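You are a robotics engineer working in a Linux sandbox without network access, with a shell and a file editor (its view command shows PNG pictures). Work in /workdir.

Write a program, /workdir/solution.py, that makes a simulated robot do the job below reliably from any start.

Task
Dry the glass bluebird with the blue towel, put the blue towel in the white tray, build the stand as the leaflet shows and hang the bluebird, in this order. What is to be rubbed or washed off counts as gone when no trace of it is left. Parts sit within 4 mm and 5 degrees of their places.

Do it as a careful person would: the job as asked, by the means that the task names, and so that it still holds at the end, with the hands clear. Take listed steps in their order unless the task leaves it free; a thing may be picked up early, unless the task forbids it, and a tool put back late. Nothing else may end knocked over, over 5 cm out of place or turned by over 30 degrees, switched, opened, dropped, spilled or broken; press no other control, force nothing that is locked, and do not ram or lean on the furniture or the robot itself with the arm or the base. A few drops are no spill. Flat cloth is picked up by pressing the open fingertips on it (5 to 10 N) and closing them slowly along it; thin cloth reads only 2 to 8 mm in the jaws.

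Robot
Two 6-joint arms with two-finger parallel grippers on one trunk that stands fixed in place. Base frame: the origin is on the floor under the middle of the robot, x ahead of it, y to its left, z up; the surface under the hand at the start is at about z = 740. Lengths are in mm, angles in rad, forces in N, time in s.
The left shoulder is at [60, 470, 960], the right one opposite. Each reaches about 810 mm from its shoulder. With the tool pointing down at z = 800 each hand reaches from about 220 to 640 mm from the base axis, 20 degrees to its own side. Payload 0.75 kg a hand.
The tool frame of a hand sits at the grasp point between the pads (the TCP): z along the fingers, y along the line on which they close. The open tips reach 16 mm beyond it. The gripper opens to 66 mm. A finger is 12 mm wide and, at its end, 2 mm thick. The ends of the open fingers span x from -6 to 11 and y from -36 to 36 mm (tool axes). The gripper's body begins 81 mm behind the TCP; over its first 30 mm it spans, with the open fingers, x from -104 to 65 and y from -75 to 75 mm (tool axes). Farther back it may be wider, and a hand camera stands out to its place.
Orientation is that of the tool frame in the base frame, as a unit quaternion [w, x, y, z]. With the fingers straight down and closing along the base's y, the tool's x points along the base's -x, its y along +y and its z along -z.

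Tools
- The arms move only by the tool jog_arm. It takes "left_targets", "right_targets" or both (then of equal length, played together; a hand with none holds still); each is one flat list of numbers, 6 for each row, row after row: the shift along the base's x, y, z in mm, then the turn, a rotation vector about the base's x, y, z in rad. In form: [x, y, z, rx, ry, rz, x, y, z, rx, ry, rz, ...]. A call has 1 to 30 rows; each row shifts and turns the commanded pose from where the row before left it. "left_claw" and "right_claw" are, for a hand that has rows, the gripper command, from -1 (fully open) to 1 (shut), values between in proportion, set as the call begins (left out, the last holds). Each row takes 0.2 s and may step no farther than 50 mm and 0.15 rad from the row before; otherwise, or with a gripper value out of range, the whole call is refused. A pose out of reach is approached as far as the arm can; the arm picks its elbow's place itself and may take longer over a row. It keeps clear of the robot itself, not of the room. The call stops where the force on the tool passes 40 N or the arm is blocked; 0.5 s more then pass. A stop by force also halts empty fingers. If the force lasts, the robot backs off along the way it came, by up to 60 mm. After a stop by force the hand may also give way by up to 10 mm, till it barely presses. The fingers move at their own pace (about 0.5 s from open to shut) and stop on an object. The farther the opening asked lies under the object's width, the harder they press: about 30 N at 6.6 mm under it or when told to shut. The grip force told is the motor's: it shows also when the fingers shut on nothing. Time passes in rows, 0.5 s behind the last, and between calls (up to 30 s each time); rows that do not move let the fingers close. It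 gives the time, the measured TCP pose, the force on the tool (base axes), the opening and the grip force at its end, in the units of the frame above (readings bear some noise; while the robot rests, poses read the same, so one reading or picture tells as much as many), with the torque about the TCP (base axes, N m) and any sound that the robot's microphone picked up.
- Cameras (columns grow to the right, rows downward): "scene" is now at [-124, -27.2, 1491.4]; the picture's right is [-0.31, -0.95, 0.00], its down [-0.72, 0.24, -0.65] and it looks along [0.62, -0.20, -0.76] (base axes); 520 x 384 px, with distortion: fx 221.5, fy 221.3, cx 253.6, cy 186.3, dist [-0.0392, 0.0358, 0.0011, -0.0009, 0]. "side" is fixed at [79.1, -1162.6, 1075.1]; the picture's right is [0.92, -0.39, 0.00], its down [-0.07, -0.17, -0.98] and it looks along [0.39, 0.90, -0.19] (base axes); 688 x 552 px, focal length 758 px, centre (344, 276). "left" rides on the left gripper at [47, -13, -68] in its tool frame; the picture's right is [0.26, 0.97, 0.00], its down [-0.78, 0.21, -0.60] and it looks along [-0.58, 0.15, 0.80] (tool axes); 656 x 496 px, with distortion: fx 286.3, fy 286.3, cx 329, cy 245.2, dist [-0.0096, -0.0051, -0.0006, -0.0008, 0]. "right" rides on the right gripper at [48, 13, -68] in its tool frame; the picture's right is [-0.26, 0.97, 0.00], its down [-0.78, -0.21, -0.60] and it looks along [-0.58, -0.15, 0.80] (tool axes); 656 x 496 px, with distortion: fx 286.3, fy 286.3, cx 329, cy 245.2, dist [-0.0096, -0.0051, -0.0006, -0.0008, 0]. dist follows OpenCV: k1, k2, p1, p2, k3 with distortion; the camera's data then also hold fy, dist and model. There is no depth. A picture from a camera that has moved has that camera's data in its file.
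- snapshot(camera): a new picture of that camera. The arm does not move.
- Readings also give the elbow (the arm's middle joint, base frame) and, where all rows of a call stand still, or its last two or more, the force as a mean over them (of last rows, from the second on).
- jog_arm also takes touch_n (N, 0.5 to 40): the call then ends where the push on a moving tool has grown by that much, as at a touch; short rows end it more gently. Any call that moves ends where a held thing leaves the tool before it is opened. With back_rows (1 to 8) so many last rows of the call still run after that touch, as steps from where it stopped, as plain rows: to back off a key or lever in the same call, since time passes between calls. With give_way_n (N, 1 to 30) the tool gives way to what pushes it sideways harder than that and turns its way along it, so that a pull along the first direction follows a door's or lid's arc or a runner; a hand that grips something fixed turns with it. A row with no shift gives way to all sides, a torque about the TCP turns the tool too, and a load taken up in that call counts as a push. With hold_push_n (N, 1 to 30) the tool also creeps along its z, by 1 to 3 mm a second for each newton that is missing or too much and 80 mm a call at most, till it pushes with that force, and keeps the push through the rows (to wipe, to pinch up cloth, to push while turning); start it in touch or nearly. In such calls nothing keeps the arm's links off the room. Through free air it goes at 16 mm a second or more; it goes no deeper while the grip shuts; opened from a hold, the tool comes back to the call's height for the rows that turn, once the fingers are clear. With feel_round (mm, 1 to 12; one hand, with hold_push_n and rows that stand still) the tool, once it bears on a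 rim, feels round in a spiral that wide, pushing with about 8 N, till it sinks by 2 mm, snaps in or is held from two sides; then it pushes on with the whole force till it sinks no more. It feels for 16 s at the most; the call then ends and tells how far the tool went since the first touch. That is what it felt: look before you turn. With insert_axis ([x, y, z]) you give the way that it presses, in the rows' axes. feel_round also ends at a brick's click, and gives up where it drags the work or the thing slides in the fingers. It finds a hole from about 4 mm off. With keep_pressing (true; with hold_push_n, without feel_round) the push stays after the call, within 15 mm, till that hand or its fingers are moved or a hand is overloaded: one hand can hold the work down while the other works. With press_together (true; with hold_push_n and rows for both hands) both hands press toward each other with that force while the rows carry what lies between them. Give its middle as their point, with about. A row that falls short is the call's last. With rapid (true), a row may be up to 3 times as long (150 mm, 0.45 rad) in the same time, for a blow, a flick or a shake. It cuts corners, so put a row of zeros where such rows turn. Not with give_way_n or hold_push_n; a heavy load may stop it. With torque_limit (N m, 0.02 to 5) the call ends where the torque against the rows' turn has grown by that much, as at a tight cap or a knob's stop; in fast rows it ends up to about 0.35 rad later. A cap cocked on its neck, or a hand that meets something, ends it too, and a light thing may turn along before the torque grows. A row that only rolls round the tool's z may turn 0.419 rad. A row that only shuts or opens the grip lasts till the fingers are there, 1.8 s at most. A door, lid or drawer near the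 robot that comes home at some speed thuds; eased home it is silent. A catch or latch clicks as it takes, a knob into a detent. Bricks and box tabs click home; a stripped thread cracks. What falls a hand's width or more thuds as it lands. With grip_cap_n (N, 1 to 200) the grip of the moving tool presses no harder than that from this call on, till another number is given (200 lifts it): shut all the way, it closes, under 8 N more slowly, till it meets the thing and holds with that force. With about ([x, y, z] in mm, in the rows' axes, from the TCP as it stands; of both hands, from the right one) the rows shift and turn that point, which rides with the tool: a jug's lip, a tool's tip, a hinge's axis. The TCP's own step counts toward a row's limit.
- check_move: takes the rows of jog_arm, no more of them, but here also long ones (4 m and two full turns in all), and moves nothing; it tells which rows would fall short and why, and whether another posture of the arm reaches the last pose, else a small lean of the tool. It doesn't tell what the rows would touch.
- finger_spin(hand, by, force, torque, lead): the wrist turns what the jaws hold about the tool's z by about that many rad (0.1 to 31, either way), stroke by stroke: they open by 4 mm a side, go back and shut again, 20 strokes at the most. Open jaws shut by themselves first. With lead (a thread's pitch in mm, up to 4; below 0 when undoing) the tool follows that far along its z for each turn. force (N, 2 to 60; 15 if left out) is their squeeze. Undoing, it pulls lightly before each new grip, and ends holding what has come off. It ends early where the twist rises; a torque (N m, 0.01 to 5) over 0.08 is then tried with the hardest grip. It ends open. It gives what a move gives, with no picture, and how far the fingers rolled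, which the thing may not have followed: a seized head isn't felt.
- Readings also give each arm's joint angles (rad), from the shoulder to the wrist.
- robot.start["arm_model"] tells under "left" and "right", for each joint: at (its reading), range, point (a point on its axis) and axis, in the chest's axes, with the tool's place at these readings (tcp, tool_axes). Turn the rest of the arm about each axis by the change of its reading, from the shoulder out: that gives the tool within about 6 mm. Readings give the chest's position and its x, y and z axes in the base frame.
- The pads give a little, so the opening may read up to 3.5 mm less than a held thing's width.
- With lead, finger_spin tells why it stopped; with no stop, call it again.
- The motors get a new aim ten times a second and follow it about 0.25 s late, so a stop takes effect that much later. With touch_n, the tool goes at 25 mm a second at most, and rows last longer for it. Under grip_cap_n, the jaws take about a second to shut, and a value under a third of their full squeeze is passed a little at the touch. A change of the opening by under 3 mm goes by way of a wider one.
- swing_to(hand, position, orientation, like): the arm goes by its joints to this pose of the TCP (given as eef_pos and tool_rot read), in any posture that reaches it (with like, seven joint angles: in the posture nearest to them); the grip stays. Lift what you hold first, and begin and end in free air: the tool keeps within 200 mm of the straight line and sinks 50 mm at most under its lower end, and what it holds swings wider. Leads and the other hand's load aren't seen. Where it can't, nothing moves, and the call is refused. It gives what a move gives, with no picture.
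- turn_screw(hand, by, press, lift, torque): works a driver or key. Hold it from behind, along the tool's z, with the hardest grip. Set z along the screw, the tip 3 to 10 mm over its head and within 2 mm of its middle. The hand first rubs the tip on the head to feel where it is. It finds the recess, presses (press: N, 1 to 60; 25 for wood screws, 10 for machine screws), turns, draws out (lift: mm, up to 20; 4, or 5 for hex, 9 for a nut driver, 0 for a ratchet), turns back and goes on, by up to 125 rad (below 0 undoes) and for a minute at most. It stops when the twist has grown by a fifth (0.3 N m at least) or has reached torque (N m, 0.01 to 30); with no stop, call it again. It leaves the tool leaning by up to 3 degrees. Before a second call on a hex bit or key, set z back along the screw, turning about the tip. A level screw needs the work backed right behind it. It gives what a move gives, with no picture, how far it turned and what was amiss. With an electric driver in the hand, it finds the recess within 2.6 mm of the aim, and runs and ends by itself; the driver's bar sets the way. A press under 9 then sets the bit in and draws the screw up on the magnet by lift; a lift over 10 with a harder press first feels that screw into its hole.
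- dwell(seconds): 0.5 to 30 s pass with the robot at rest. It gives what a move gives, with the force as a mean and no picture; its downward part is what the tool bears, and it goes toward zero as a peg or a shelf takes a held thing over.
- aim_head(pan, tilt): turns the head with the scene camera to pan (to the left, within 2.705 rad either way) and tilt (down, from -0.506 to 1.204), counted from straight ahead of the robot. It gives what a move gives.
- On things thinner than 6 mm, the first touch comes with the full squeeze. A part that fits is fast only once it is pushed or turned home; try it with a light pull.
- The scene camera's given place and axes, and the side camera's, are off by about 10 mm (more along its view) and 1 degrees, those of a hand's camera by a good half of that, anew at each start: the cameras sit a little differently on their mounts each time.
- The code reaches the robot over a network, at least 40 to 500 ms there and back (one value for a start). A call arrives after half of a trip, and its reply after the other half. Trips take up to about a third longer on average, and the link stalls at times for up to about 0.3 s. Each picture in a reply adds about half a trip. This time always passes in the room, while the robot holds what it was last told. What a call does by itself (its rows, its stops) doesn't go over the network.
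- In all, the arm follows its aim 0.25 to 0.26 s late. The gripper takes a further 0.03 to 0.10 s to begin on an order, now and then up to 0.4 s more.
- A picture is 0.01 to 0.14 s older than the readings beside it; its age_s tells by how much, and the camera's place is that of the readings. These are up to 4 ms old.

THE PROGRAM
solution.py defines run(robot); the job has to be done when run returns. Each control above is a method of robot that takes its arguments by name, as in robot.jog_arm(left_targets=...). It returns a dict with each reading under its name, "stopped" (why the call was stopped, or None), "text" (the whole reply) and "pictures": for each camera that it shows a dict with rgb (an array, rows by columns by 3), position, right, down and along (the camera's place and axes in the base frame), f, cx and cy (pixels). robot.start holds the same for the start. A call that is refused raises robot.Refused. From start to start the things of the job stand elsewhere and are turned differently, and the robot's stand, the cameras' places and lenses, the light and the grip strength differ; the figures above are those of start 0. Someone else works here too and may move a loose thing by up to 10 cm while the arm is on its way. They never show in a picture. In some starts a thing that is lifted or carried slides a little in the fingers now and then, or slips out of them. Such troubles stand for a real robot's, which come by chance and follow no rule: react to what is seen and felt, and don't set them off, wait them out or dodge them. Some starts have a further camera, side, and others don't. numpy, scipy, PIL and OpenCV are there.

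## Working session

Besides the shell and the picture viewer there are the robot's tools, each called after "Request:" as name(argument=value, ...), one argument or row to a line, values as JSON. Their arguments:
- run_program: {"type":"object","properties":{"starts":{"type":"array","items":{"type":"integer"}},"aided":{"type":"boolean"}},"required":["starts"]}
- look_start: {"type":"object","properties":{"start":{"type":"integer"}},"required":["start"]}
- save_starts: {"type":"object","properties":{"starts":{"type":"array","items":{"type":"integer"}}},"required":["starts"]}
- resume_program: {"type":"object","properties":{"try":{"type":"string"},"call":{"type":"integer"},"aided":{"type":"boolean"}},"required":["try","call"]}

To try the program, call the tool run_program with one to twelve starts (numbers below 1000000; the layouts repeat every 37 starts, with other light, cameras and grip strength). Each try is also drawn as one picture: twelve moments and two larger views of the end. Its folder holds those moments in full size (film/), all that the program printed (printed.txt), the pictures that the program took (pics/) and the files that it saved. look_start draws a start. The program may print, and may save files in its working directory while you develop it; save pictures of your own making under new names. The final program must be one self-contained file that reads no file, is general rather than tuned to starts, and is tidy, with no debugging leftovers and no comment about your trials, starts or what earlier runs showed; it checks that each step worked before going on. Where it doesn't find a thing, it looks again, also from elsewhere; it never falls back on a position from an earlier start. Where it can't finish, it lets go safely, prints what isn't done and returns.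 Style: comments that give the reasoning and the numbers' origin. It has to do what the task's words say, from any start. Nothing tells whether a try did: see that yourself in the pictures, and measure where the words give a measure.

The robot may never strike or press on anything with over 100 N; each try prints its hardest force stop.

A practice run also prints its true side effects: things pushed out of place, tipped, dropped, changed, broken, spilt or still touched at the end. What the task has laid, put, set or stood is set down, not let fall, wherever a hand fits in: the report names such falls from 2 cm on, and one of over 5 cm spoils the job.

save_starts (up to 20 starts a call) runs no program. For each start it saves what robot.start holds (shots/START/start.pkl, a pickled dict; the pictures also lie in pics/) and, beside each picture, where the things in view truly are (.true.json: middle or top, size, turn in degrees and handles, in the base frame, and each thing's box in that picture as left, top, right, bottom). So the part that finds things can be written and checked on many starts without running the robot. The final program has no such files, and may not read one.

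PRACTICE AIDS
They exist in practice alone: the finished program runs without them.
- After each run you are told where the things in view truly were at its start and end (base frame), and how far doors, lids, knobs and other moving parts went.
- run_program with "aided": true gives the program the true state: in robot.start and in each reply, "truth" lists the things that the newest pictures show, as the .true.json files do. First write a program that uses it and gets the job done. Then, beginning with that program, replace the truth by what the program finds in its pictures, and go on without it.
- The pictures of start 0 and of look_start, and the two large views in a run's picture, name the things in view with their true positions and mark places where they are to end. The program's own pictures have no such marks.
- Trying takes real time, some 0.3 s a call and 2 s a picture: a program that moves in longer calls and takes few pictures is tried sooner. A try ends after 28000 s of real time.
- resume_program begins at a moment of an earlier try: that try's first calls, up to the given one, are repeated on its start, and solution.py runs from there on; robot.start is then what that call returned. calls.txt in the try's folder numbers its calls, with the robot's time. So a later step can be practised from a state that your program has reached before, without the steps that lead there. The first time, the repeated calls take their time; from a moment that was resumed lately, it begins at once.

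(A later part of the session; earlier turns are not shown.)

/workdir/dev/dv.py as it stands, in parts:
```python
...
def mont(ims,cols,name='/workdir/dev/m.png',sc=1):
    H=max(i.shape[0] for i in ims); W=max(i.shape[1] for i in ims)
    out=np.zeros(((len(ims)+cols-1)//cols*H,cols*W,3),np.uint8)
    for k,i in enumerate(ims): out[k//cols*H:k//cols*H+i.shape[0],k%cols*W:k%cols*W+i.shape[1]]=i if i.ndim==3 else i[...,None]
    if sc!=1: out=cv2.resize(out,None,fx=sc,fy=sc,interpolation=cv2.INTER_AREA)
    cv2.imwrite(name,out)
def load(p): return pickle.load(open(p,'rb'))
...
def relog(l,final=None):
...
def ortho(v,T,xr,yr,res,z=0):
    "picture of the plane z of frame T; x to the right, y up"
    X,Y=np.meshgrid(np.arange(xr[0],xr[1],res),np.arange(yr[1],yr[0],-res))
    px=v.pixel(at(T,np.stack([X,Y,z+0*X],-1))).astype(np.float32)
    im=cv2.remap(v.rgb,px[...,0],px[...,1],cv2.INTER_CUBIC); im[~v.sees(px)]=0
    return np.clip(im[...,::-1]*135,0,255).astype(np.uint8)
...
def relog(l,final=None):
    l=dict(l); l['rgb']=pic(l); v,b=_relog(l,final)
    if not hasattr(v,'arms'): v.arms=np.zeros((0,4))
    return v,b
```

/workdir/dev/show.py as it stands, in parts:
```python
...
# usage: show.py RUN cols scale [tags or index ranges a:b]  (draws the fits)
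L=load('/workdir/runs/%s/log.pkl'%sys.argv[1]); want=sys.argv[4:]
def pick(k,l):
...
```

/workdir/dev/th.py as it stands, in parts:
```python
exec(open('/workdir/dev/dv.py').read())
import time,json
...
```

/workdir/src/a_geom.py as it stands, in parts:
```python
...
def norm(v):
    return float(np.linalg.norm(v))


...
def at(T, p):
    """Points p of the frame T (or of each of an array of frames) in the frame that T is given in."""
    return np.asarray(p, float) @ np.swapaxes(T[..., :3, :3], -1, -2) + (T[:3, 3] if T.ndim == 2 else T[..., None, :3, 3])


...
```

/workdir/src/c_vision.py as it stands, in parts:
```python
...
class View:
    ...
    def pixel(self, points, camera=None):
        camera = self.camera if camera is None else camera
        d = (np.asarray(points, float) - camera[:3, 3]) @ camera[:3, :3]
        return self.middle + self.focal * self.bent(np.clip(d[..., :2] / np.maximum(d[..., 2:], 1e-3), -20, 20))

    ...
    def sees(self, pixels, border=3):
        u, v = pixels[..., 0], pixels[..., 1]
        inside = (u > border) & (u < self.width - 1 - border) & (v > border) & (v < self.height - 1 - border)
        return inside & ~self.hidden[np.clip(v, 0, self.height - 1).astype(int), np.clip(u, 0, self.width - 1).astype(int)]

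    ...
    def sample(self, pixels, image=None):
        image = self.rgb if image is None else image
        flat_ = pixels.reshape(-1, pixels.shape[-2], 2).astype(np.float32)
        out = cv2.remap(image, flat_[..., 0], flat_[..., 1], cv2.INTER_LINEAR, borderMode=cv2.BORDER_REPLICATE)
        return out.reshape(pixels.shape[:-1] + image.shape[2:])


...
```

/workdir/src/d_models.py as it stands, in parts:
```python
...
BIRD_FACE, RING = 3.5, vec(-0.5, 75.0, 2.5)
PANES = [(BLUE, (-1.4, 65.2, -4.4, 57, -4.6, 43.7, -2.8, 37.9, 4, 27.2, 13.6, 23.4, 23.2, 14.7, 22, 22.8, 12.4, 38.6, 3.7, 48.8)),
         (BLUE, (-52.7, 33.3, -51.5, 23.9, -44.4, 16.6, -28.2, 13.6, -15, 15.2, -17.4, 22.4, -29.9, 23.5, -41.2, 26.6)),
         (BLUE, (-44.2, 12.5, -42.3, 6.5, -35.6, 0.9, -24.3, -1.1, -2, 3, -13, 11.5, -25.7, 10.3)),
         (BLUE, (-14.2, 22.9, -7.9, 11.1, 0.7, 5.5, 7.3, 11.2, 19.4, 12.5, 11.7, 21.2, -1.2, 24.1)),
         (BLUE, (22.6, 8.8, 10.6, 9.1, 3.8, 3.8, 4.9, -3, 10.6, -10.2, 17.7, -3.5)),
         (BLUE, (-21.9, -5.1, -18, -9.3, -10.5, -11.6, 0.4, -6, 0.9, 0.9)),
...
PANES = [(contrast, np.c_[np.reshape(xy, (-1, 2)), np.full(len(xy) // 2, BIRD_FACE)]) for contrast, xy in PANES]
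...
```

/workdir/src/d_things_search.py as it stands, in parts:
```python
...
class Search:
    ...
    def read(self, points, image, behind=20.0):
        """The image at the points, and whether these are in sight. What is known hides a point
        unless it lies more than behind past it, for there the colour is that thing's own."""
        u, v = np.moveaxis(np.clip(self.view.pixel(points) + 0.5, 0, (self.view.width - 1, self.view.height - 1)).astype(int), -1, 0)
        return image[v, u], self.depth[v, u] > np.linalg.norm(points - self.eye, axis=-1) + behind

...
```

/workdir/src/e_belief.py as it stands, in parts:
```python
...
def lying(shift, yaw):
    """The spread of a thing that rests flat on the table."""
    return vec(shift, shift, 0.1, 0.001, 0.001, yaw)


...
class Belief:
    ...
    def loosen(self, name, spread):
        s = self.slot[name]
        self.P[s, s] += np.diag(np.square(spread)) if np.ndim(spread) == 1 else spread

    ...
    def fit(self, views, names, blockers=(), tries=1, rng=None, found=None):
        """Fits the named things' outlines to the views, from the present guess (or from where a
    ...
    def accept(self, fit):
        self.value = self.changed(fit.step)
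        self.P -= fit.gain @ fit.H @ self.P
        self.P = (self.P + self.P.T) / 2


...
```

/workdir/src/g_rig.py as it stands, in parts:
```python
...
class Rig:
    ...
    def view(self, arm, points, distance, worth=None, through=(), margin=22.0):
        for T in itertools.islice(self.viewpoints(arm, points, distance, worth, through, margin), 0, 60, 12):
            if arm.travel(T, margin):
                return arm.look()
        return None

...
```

```bash
cd /workdir && sed -n 1,46p dev/e1.py | cut -c1-220 | grep -n -i "bird\|hold_push\|stroke" | head -20; cat > dev/tb.py <<'E'
exec(open('/workdir/dev/dv.py').read())
rng=np.random.default_rng(0); ims=[]
for r,tag,n in (('010_start5','after',2),('010_start12','after',1),('015_start39','bird',1),('015_start70','bird',2),('015_start61','bird',1),('015_start47','bird',1)):
    for l in [l for l in load('/workdir/runs/%s/log.pkl'%r) if l['name']==tag][:n]:
        v,b=relog(l); b.loosen('bird',lying(2,.02)); f=b.fit([v],['bird'],[],4,rng); b.accept(f); v.camera=b[v.name]
        im=ortho(v,b['bird'],(-58,52),(-84,86),.28,3.5); ims.append(cv2.putText(im,'%s %.0f'%(r,norm(v.camera[:3,3]-b['bird'][:3,3])),(3,15),0,.5,(0,0,255),1))
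mont(ims,4)
E
python3 dev/tb.py
```

```text
6:    bird=np.array(thing(truth,'glass bluebird')['centre']); tw=np.array(thing(truth,'blue towel')['centre'])
7:    mode=0 if bird[0]<450 else 1
8:    b.put('bird',flat(*bird[:2],-np.pi/2,785),lying(1,.01),None,BIRD)
9:    view_at(rig,L,bird,190,.1,.5,0,'bird',['bird']); print(b['bird'][:3,3])
11:    view_at(rig,R,(tw+bird)/2+[0,0,30],380,1.3,0,0,'obs',['base'])
22:        print(L.send([L.command]*10,left_claw=1.0,hold_push_n=7,grip_cap_n=6)); print(rig.last['text'][-200:])
27:    B=b['bird']
38:    for dx in (-40,20): view_at(rig,L,bird+[dx,0,0],130,.1,.5,0,'after',['bird'],margin=12)
39:    print(b['bird'][:3,3],np.degrees(yaw_of(b['bird'])))
40:    T0=pose((400,bird[1]-120,880),tool_axes(-.8,.4)); L.travel(T0)
```

View /workdir/dev/m.png

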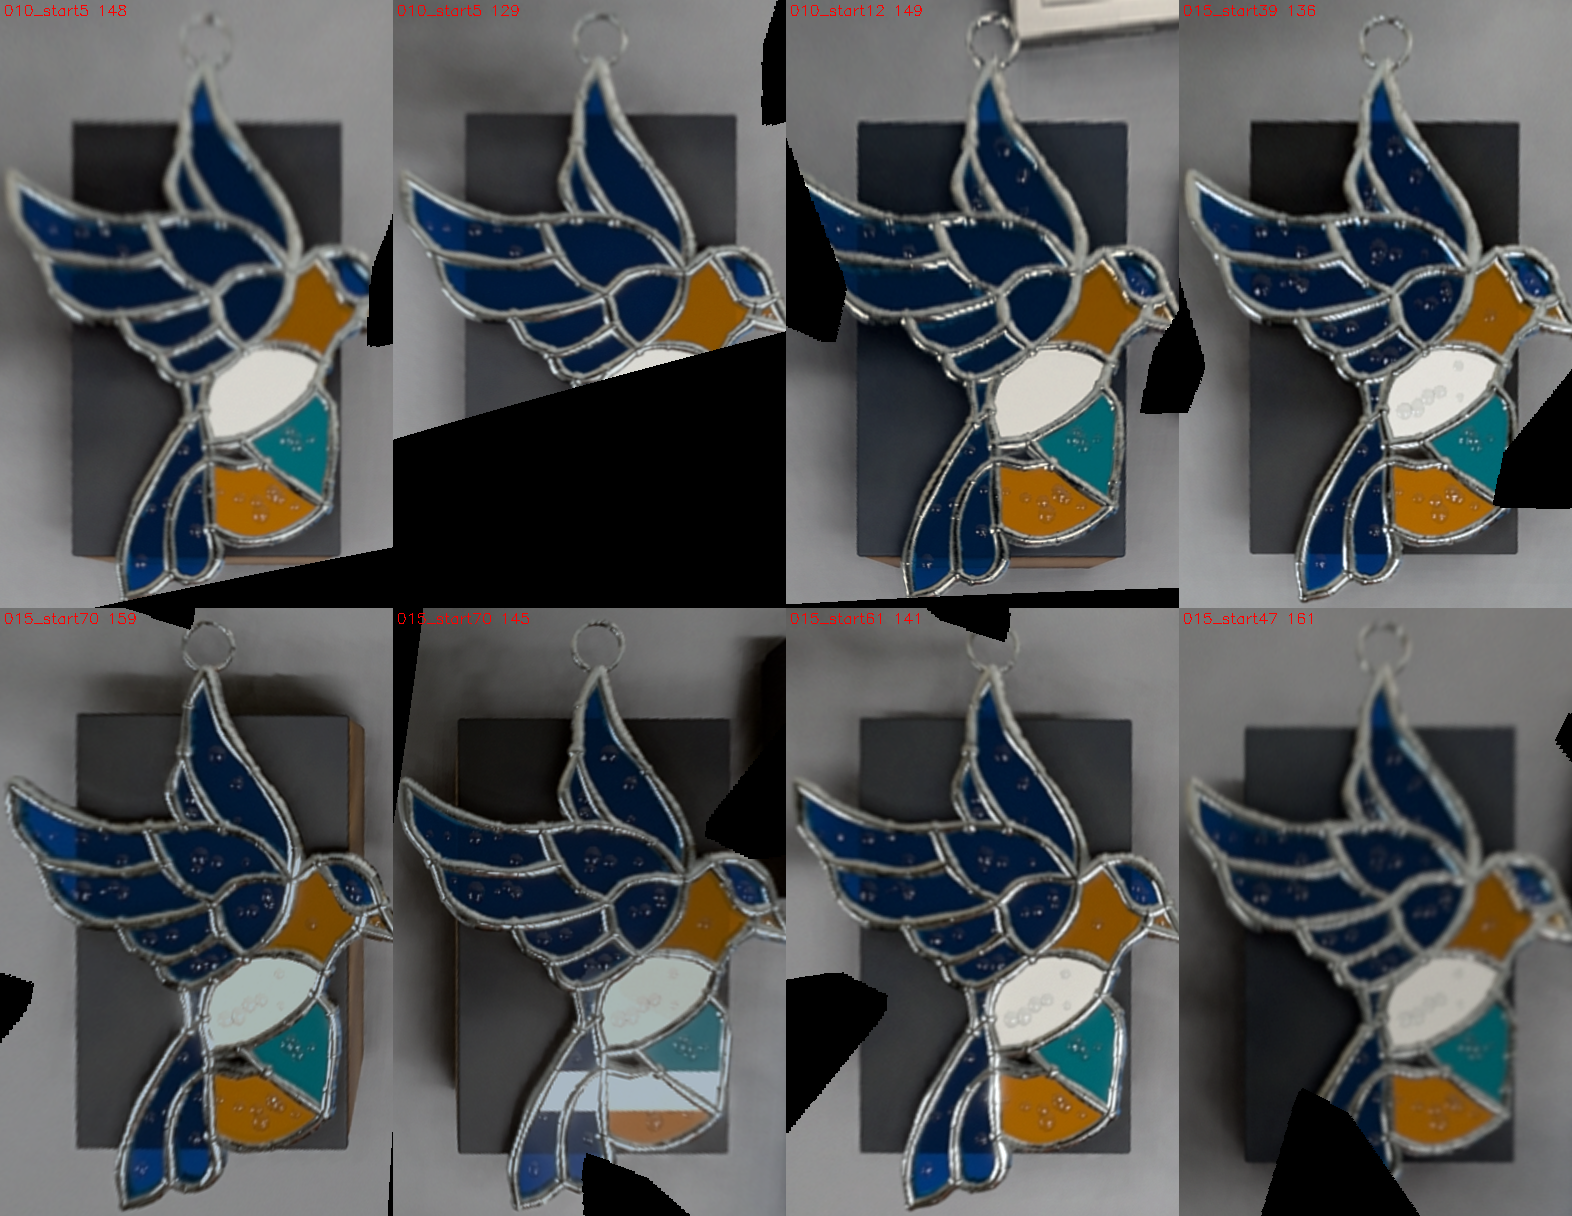

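```bash
cd /workdir && sed -n 27,37p dev/e1.py | cut -c1-260; cat >> src/d_things_search.py <<'E'


def glints(view, T, step=0.4):
    """For each pane of the bird at T its brightest small spot, in units of the table's brightness;
    NaN where the pane is out of sight. Dry glass is even, while each bead of water glints."""
    plane = np.mgrid[-60:55:step, -90:75:step, BIRD_FACE:BIRD_FACE + 1].T[0]
    pixels = view.pixel(at(T, plane))
    face = cv2.GaussianBlur(view.sample(pixels), (0, 0), 0.3 / step)
    spots = cv2.morphologyEx(face, cv2.MORPH_TOPHAT, cv2.getStructuringElement(cv2.MORPH_ELLIPSE, (9, 9))).mean(-1)
    peaks, seen, out = spots == ndimage.maximum_filter(spots, 5), view.sees(pixels, 8), []
    for _, corners in PANES:
        pane = cv2.fillPoly(np.zeros(spots.shape, np.uint8), [np.round((corners[:, :2] - plane[0, 0, :2]) / step).astype(np.int32)], 1)
        inner = cv2.distanceTransform(pane, cv2.DIST_L2, 5) * step > 2.0        # clear of the bright lead
        out.append((spots * peaks)[inner & seen].max() if seen[inner].mean() > 0.8 else np.nan)
    return np.array(out)
E
cat > dev/tb.py <<'E'
exec(open('/workdir/dev/dv.py').read())
rng=np.random.default_rng(0); np.set_printoptions(precision=0,nanstr='-')
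for r,tag in [('010_start5','after'),('010_start12','after')]+[(os.path.basename(d),'bird') for d in sorted(glob.glob('runs/015*'))]:
    for l in [l for l in load('/workdir/runs/%s/log.pkl'%r) if l['name']==tag]:
        v,b=relog(l); b.loosen('bird',lying(2,.02)); f=b.fit([v],['bird'],[],4,rng); b.accept(f); v.camera=b[v.name]
        print(r[-7:],' '.join('%3s'%('-' if np.isnan(g) else int(100*g)) for g in glints(v,b['bird'])))
E
python3 dev/tb.py
```

```text
    B=b['bird']
    def over(x,y,z): return pose(at(B,(x,y,z+16)),Rt)
    L.line(over(0,-30,140),100); R.look('obs')
    L.line(over(0,-30,25),60); R.look('obs'); rig.touching=True
    for dz in (15,10,5,2):
        L.line(over(0,-30,dz),30); print(dz,np.round(L.tool[2,3]-801,1),F(L),end='; ')
    R.look('obs')
    for x,y in ((0,10),(0,40)):
        L.line(over(x,y,3),40); print(np.round(at(inv(B),L.tool[:3,3])-[0,0,16],1),F(L),L.opening); R.look('obs')
    L.line(over(0,40,40),40); rig.touching=False; L.line(over(0,40,170),80); R.look('obs')
    L.line(shifted(G,(0,0,200)),100); L.line(shifted(G,(0,0,25)),80); R.look('obs'); L.jaws(66,2); L.line(shifted(G,(0,0,150)),80); R.look('obs')
_start5   4  32   1   1   0   0   0  38  33   4   1  28  31   1
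_start5   3  33   3   0   0   0   0   -   -   6   1   -   -   -
start12  44  32   3   1   1   2   1  49  35  11   3  33  31   1
start12  28  29   2   0   0   0   0   -   -  67   4   -   -   -
start37  48  16  44  64  40  57  28  23  34  22  21  33  27  11
start37  42  27  44  39  43  35  30  18   -  18  11   -  29  12
start39  43  49  77  48  49  44  27  50  33  23  17  50  36  12
start39  41  24  55  44  42  38  39  41  34  28  34  13  30   8
start44  36  24  38  30  35  25  27  39  40  29  20  31  36  10
start44  33  47  61  43  30  45  28  50  67  16   8  39  41  10
start47  13  11  32  23  18  11  10   -   -   3  13  14  11   7
start47  17  14  18  21  10  13  11  11  19   8   4  12   6   4
start51  32  11  37  24  35  10  10  36  27  52  40  33   -  10
start51  29  30  40  26  26  16  17  21  12  13  20   7  19  12
start56  24   8  60  28  39  15  15  26  14  13   9  29  17   8
start56  22  18  34  20  33  11   0  27  10  23   8  26  13   7
start57  52  16  47  47  46  56  34  41  44  37  32  39  27  13
start57  29  25  31  31  30  39  22  41  20  43  22  23  32   6
start58  23  17  23  30  21  24  51  40  35  14  16  33  32  11
start58  33   -  30   3  17  23  23  40  12  51  11  12  10   5
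start61  45  46  31  42  51  56  25  38  34  19  28  34  50  14
start61  41  31  37  55  55  27  22  37   5  29  16  25  37  11
start63  24  14  28  27  34  26  20  44  47  18  23  27  44   9
start63  44   -  43  40  41  28  27  39  18  27  25  22  33  10
start68  23  17  32  30  32  11  35  24  17  12  10  20  18   7
start68  52  23  33  30  25  20  15  16  27  21   2  13   9  12
start70  37  17  46  43  47  35  51  32  39  29  19  38  32   5
start70  46  34  38  35  37  23  19  17  14   7  10  17  18   3
```

```bash
cd /workdir && wc -l src/*.py dev/*.py && cat src/a_geom.py
```

```text
   287 src/a_geom.py
   254 src/c_vision.py
    91 src/d_models.py
   125 src/d_things.py
   151 src/d_things_search.py
   236 src/e_belief.py
   246 src/f_arm.py
    76 src/g_rig.py
    88 src/h_hands.py
    69 dev/aid.py
    82 dev/base.py
   108 dev/dv.py
    46 dev/e1.py
   111 dev/e2.py
    38 dev/e3.py
    81 dev/errmodel.py
    38 dev/fitbase.py
    10 dev/hk.py
    16 dev/mont.py
    22 dev/ortho0.py
    20 dev/show.py
    20 dev/t.py
     4 dev/t2.py
    14 dev/tab.py
     6 dev/tb.py
    20 dev/tc.py
    24 dev/th.py
    28 dev/ts.py
  2311 total
import functools
import itertools

import cv2
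import numpy as np
from scipy import ndimage
from scipy.spatial.transform import Rotation

# ----------------------------------------------------------------------------------------------
# Geometry. A pose is a 4 x 4 matrix in the base frame; lengths are in mm, angles in rad.
# ----------------------------------------------------------------------------------------------
TABLE = 740.0
EX, EY, EZ = np.eye(3)


class Trouble(Exception):
    """A step did not work as it should."""


def vec(*a):
    return np.array(a, float)


def unit(v):
    v = np.asarray(v, float)
    return v / np.maximum(np.linalg.norm(v, axis=-1, keepdims=True), 1e-12)


def norm(v):
    return float(np.linalg.norm(v))


def ramp(x, zero, one):
    return np.clip((x - zero) / (one - zero), 0, 1)


def wrap(a, period=2 * np.pi):
    return (a + period / 2) % period - period / 2


def turn(w):
    return cv2.Rodrigues(np.asarray(w, float))[0]


def turn_of(R):
    return Rotation.from_matrix(R).as_rotvec()


def about(axis, a):
    """Turns about x (0), y (1) or z (2) for any array of angles."""
    a = np.asarray(a, float)
    i, j = (axis + 1) % 3, (axis + 2) % 3
    R = np.zeros(a.shape + (3, 3))
    R[..., axis, axis] = 1
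    R[..., i, i] = R[..., j, j] = np.cos(a)
    R[..., j, i] = np.sin(a)
    R[..., i, j] = -np.sin(a)
    return R


def pose(p=(0, 0, 0), R=np.eye(3)):
    p, R = np.asarray(p, float), np.asarray(R, float)
    T = np.zeros(np.broadcast_shapes(p.shape[:-1], R.shape[:-2]) + (4, 4))
    T[..., :3, :3], T[..., :3, 3], T[..., 3, 3] = R, p, 1
    return T


def flat(x, y, yaw, z=TABLE):
    return pose((x, y, z), about(2, yaw))


def inv(T):
    return np.linalg.inv(T)


def at(T, p):
    """Points p of the frame T (or of each of an array of frames) in the frame that T is given in."""
    return np.asarray(p, float) @ np.swapaxes(T[..., :3, :3], -1, -2) + (T[:3, 3] if T.ndim == 2 else T[..., None, :3, 3])


def shifted(T, d):
    return pose(T[..., :3, 3] + d, T[..., :3, :3])


def nudged(T, x):
    """T shifted by x[:3] and turned by x[3:6] about its own origin (outer axes)."""
    return pose(T[:3, 3] + x[:3], turn(x[3:6]) @ T[:3, :3])


def gap_between(A, B):
    """The nudge that takes A to B."""
    return np.r_[B[:3, 3] - A[:3, 3], turn_of(B[:3, :3] @ A[:3, :3].T)]


def yaw_of(T):
    return float(np.arctan2(T[1, 0], T[0, 0]))


def heading(a):
    return vec(np.cos(a), np.sin(a), 0)


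def tool_axes(azimuth, tilt, roll=0.0):
    """Fingers down, then leant by tilt so that they point toward azimuth, then rolled about their
    own axis. With no roll the jaws close along a level line and the camera hangs underneath."""
    return about(2, azimuth) @ about(1, np.pi - np.asarray(tilt)) @ about(2, roll)


# ----------------------------------------------------------------------------------------------
# Arm kinematics. The link lengths and joint ranges are those of robot.start["arm_model"].
# Joints: waist, shoulder, elbow, forearm roll, wrist pitch, wrist roll; the left arm's waist and
# rolls count the other way round, which is undone when they are read.
# ----------------------------------------------------------------------------------------------
SHOULDER = {"left": vec(60, 470, 960), "right": vec(60, -470, 960)}
UPPER_ARM, UPPER_KINK, FOREARM, HAND = 305.9, 0.1974, 300.0, 199.8
# The ranges less a margin. The wrist pitch stays positive and the elbow a little bent: that keeps
# every path in joint space clear of the two singular postures.
Q_LOW = vec(-2.0, -1.2, 0.55, -2.9, 0.15, -2.95)
Q_HIGH = vec(2.0, 1.19, 2.95, 2.9, 2.10, 2.95)


def forward(side, q):
    """Tool pose, elbow and wrist centre for any array of joint vectors."""
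    q = np.asarray(q, float)
    R = about(2, q[..., 0])
    elbow = SHOULDER[side] + UPPER_ARM * (R @ about(1, q[..., 1] + UPPER_KINK))[..., 2]
    R = R @ about(1, q[..., 1] + q[..., 2])
    wrist = elbow + FOREARM * R[..., 2]
    R = R @ about(2, q[..., 3]) @ about(1, q[..., 4]) @ about(2, q[..., 5])
    return pose(wrist + HAND * R[..., 2], R), elbow, wrist


def inverse(side, T):
    """Joint vectors (elbow up) for any array of tool poses; NaN where the arm is too short."""
    R = T[..., :3, :3]
    w = T[..., :3, 3] - HAND * R[..., 2] - SHOULDER[side]
    c = ((w * w).sum(-1) - UPPER_ARM ** 2 - FOREARM ** 2) / (2 * UPPER_ARM * FOREARM)
    bend = np.arccos(np.where(np.abs(c) <= 1, c, np.nan))
    waist = np.arctan2(w[..., 1], w[..., 0])
    lean = (np.arctan2(np.hypot(w[..., 0], w[..., 1]), w[..., 2])
            - np.arctan2(FOREARM * np.sin(bend), UPPER_ARM + FOREARM * c))
    M = np.swapaxes(about(2, waist) @ about(1, lean + bend), -1, -2) @ R
    return np.stack([waist, lean - UPPER_KINK, bend + UPPER_KINK, np.arctan2(M[..., 1, 2], M[..., 0, 2]),
                     np.arccos(np.clip(M[..., 2, 2], -1, 1)), np.arctan2(M[..., 2, 1], -M[..., 2, 0])], -1)


def joint_room(q):
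    """The least distance of any joint from its limit; negative where a pose is out of reach."""
    return np.nan_to_num(np.minimum(q - Q_LOW, Q_HIGH - q).min(-1), nan=-1.0)


# ----------------------------------------------------------------------------------------------
# Clearance. The robot and what it carries are sets of balls (x, y, z, radius), the room is boxes.
# ----------------------------------------------------------------------------------------------
def balls_along(a, b, r, step=None):
    a, b = np.asarray(a, float), np.asarray(b, float)
    n = int(np.ceil(norm(b - a) / (step or 1.2 * r))) + 1
    return np.c_[np.linspace(a, b, n), np.full(n, r)]


# A finger tapers from its 2 x 10 mm end at z = 16 to about 40 mm at the slide; y counts from the pad.
FINGER_BALLS = np.vstack([balls_along((x0, y, z), (x1, y, z), r, 1.7 * r) for x0, x1, y, z, r in (
    (0, 7.5, 1.3, 14.2, 1.9), (-0.5, 7.3, 2.6, 10, 2.7), (-1.5, 7.4, 4.1, 4.5, 3.6), (-3, 7.4, 6, -2.5, 4.8),
    (-4, 7.6, 8.4, -11, 6.3), (-6, 8.3, 11.2, -21, 8.2), (-6, 8, 17, -35, 13), (-3, 5, 18, -52, 17), (0, 0, 18, -68, 21))])


def finger_balls(opening):
    one = FINGER_BALLS + (0, opening / 2, 0, 0)
    return np.vstack([one, one * (1, -1, 1, 1)])


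def palm_balls(side):
    """The slide (150 mm wide), the bracket on the -x side, the motor and the hand's camera."""
    y = -13 if side == "left" else 13
    return np.vstack([balls_along((0, -58, -101), (0, 58, -101), 28, 24), balls_along((-35, 0, -114), (-80, 0, -110), 33, 24),
                      balls_along((0, 0, -130), (0, 0, -200), 40), balls_along((49, y, -73), (40, y, -95), 21)])


class Box:
    def __init__(self, low, high, T=np.eye(4)):
        low, high = np.asarray(low, float), np.asarray(high, float)
        self.frame, self.half = T @ pose((low + high) / 2), (high - low) / 2

    def moved(self, T):
        return Box(-self.half, self.half, T @ self.frame)

    def distance(self, p):
        d = np.abs((p - self.frame[:3, 3]) @ self.frame[:3, :3]) - self.half
        return np.linalg.norm(np.maximum(d, 0), axis=-1) + np.minimum(d.max(-1), 0)

    def entry(self, points, ways, grow=0.0):
        """After how many times its way each point enters the box; infinite if it never does."""
        a, d = (points - self.frame[:3, 3]) @ self.frame[:3, :3], ways @ self.frame[:3, :3] + 1e-9
        t0, t1 = (-self.half - grow - a) / d, (self.half + grow - a) / d
        first = np.minimum(t0, t1).max(-1).clip(0)
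        return np.where(first < np.maximum(t0, t1).min(-1), first, np.inf)

    def balls(self):
        r = max(self.half.min(), self.half.max() / 10)
        inner = np.maximum(self.half - r, 0)
        grid = np.stack(np.meshgrid(*[np.linspace(-h, h, int(np.ceil(h / r)) + 1) for h in inner]), -1).reshape(-1, 3)
        return np.c_[at(self.frame, grid), np.full(len(grid), 1.15 * r)]


def balls_block(balls, points, eye):
    """Whether any of the balls lies between eye and points (arrays that broadcast)."""
    d = eye - points
    length = np.linalg.norm(d, axis=-1, keepdims=True)
    d = d / length
    along = d @ balls[:, :3].T - (d * points).sum(-1, keepdims=True)
    square = (balls[:, :3] ** 2).sum(1) + (points ** 2).sum(-1, keepdims=True) - 2 * points @ balls[:, :3].T
    return ((square - along ** 2 < balls[:, 3] ** 2) & (along > -0.5 * balls[:, 3]) & (along < length)).any(-1)


def clearance(balls, boxes):
    """The least gap between each set of balls (..., n, 4) and the boxes."""
    least = np.full(balls.shape[:-2], 1e3)
    points = balls[..., :3].reshape(-1, 3)
    low, high = np.nanmin(points, 0), np.nanmax(points, 0)
    for box in boxes:
        centre, reach = box.frame[:3, 3], np.abs(box.frame[:3, :3]) @ box.half + 90
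        if np.all(centre - reach < high) and np.all(centre + reach > low):
            least = np.minimum(least, (box.distance(balls[..., :3]) - balls[..., 3]).min(-1))
    return least


def moved_balls(T, balls):
    centres = at(T, balls[:, :3])
    return np.concatenate([centres, np.broadcast_to(balls[:, 3:], centres.shape[:-1] + (1,))], -1)


def link_balls(side, elbow, wrist):
    s = np.linspace(0, 1, 8)[:, None]
    upper = SHOULDER[side] + s[3:] * (elbow[..., None, :] - SHOULDER[side])
    fore = elbow[..., None, :] + s * (wrist - elbow)[..., None, :]
    centres = np.concatenate([upper, fore], -2)
    return np.concatenate([centres, np.full(centres.shape[:-1] + (1,), 46.0)], -1)


def find_path(start, goal, free, rng):
    """A path in joint space, as a list of corners: straight if that is free, else by two random
    trees that grow toward each other, then shortened. free(q) tells it for an array of postures."""
    weight = vec(3, 3, 2, 0.6, 0.8, 0.5)        # about the lever of each joint, in 200 mm

    def steps(a, b):
        return np.linspace(a, b, int(norm((b - a) * weight) / 0.05) + 2)[1:]

    def clear(a, b):
        return bool(free(steps(a, b)).all())

    def grow(tree, target):
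        near = int(np.argmin(np.linalg.norm((np.array([n for n, _ in tree]) - target) * weight, axis=1)))
        line = steps(tree[near][0], target)
        ok = free(line)
        n = len(line) if ok.all() else int(np.argmin(ok)) - 1
        if n > 0:
            tree.append((line[n - 1], near))
        return n > 0, ok.all()

    def branch(tree):
        out, k = [], len(tree) - 1
        while k is not None:
            out.append(tree[k][0])
            k = tree[k][1]
        return out

    if clear(start, goal):
        return [start, goal]
    trees = [[(start, None)], [(goal, None)]]
    for k in range(400):
        a, b = trees[k % 2], trees[1 - k % 2]
        sample = start + rng.random() * (goal - start) + rng.normal(size=6) * (0.15 + k / 400) / np.sqrt(weight)
        sample[1] -= 0.3 * rng.random()          # the free room is above the table
        if grow(a, np.clip(sample, Q_LOW, Q_HIGH))[0] and grow(b, a[-1][0])[1]:
            path = branch(trees[0])[::-1] + branch(trees[1])[1:]
            break
    else:
        return None
    for _ in range(40):
        if len(path) < 3:
            break
        i, j = np.sort(rng.choice(len(path) - 1, 2, replace=False))
        a, b = (path[k] + rng.random() * (path[k + 1] - path[k]) for k in (i, j))
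        if clear(a, b):
            path = path[:i + 1] + [a, b] + path[j + 1:]
    return path
```

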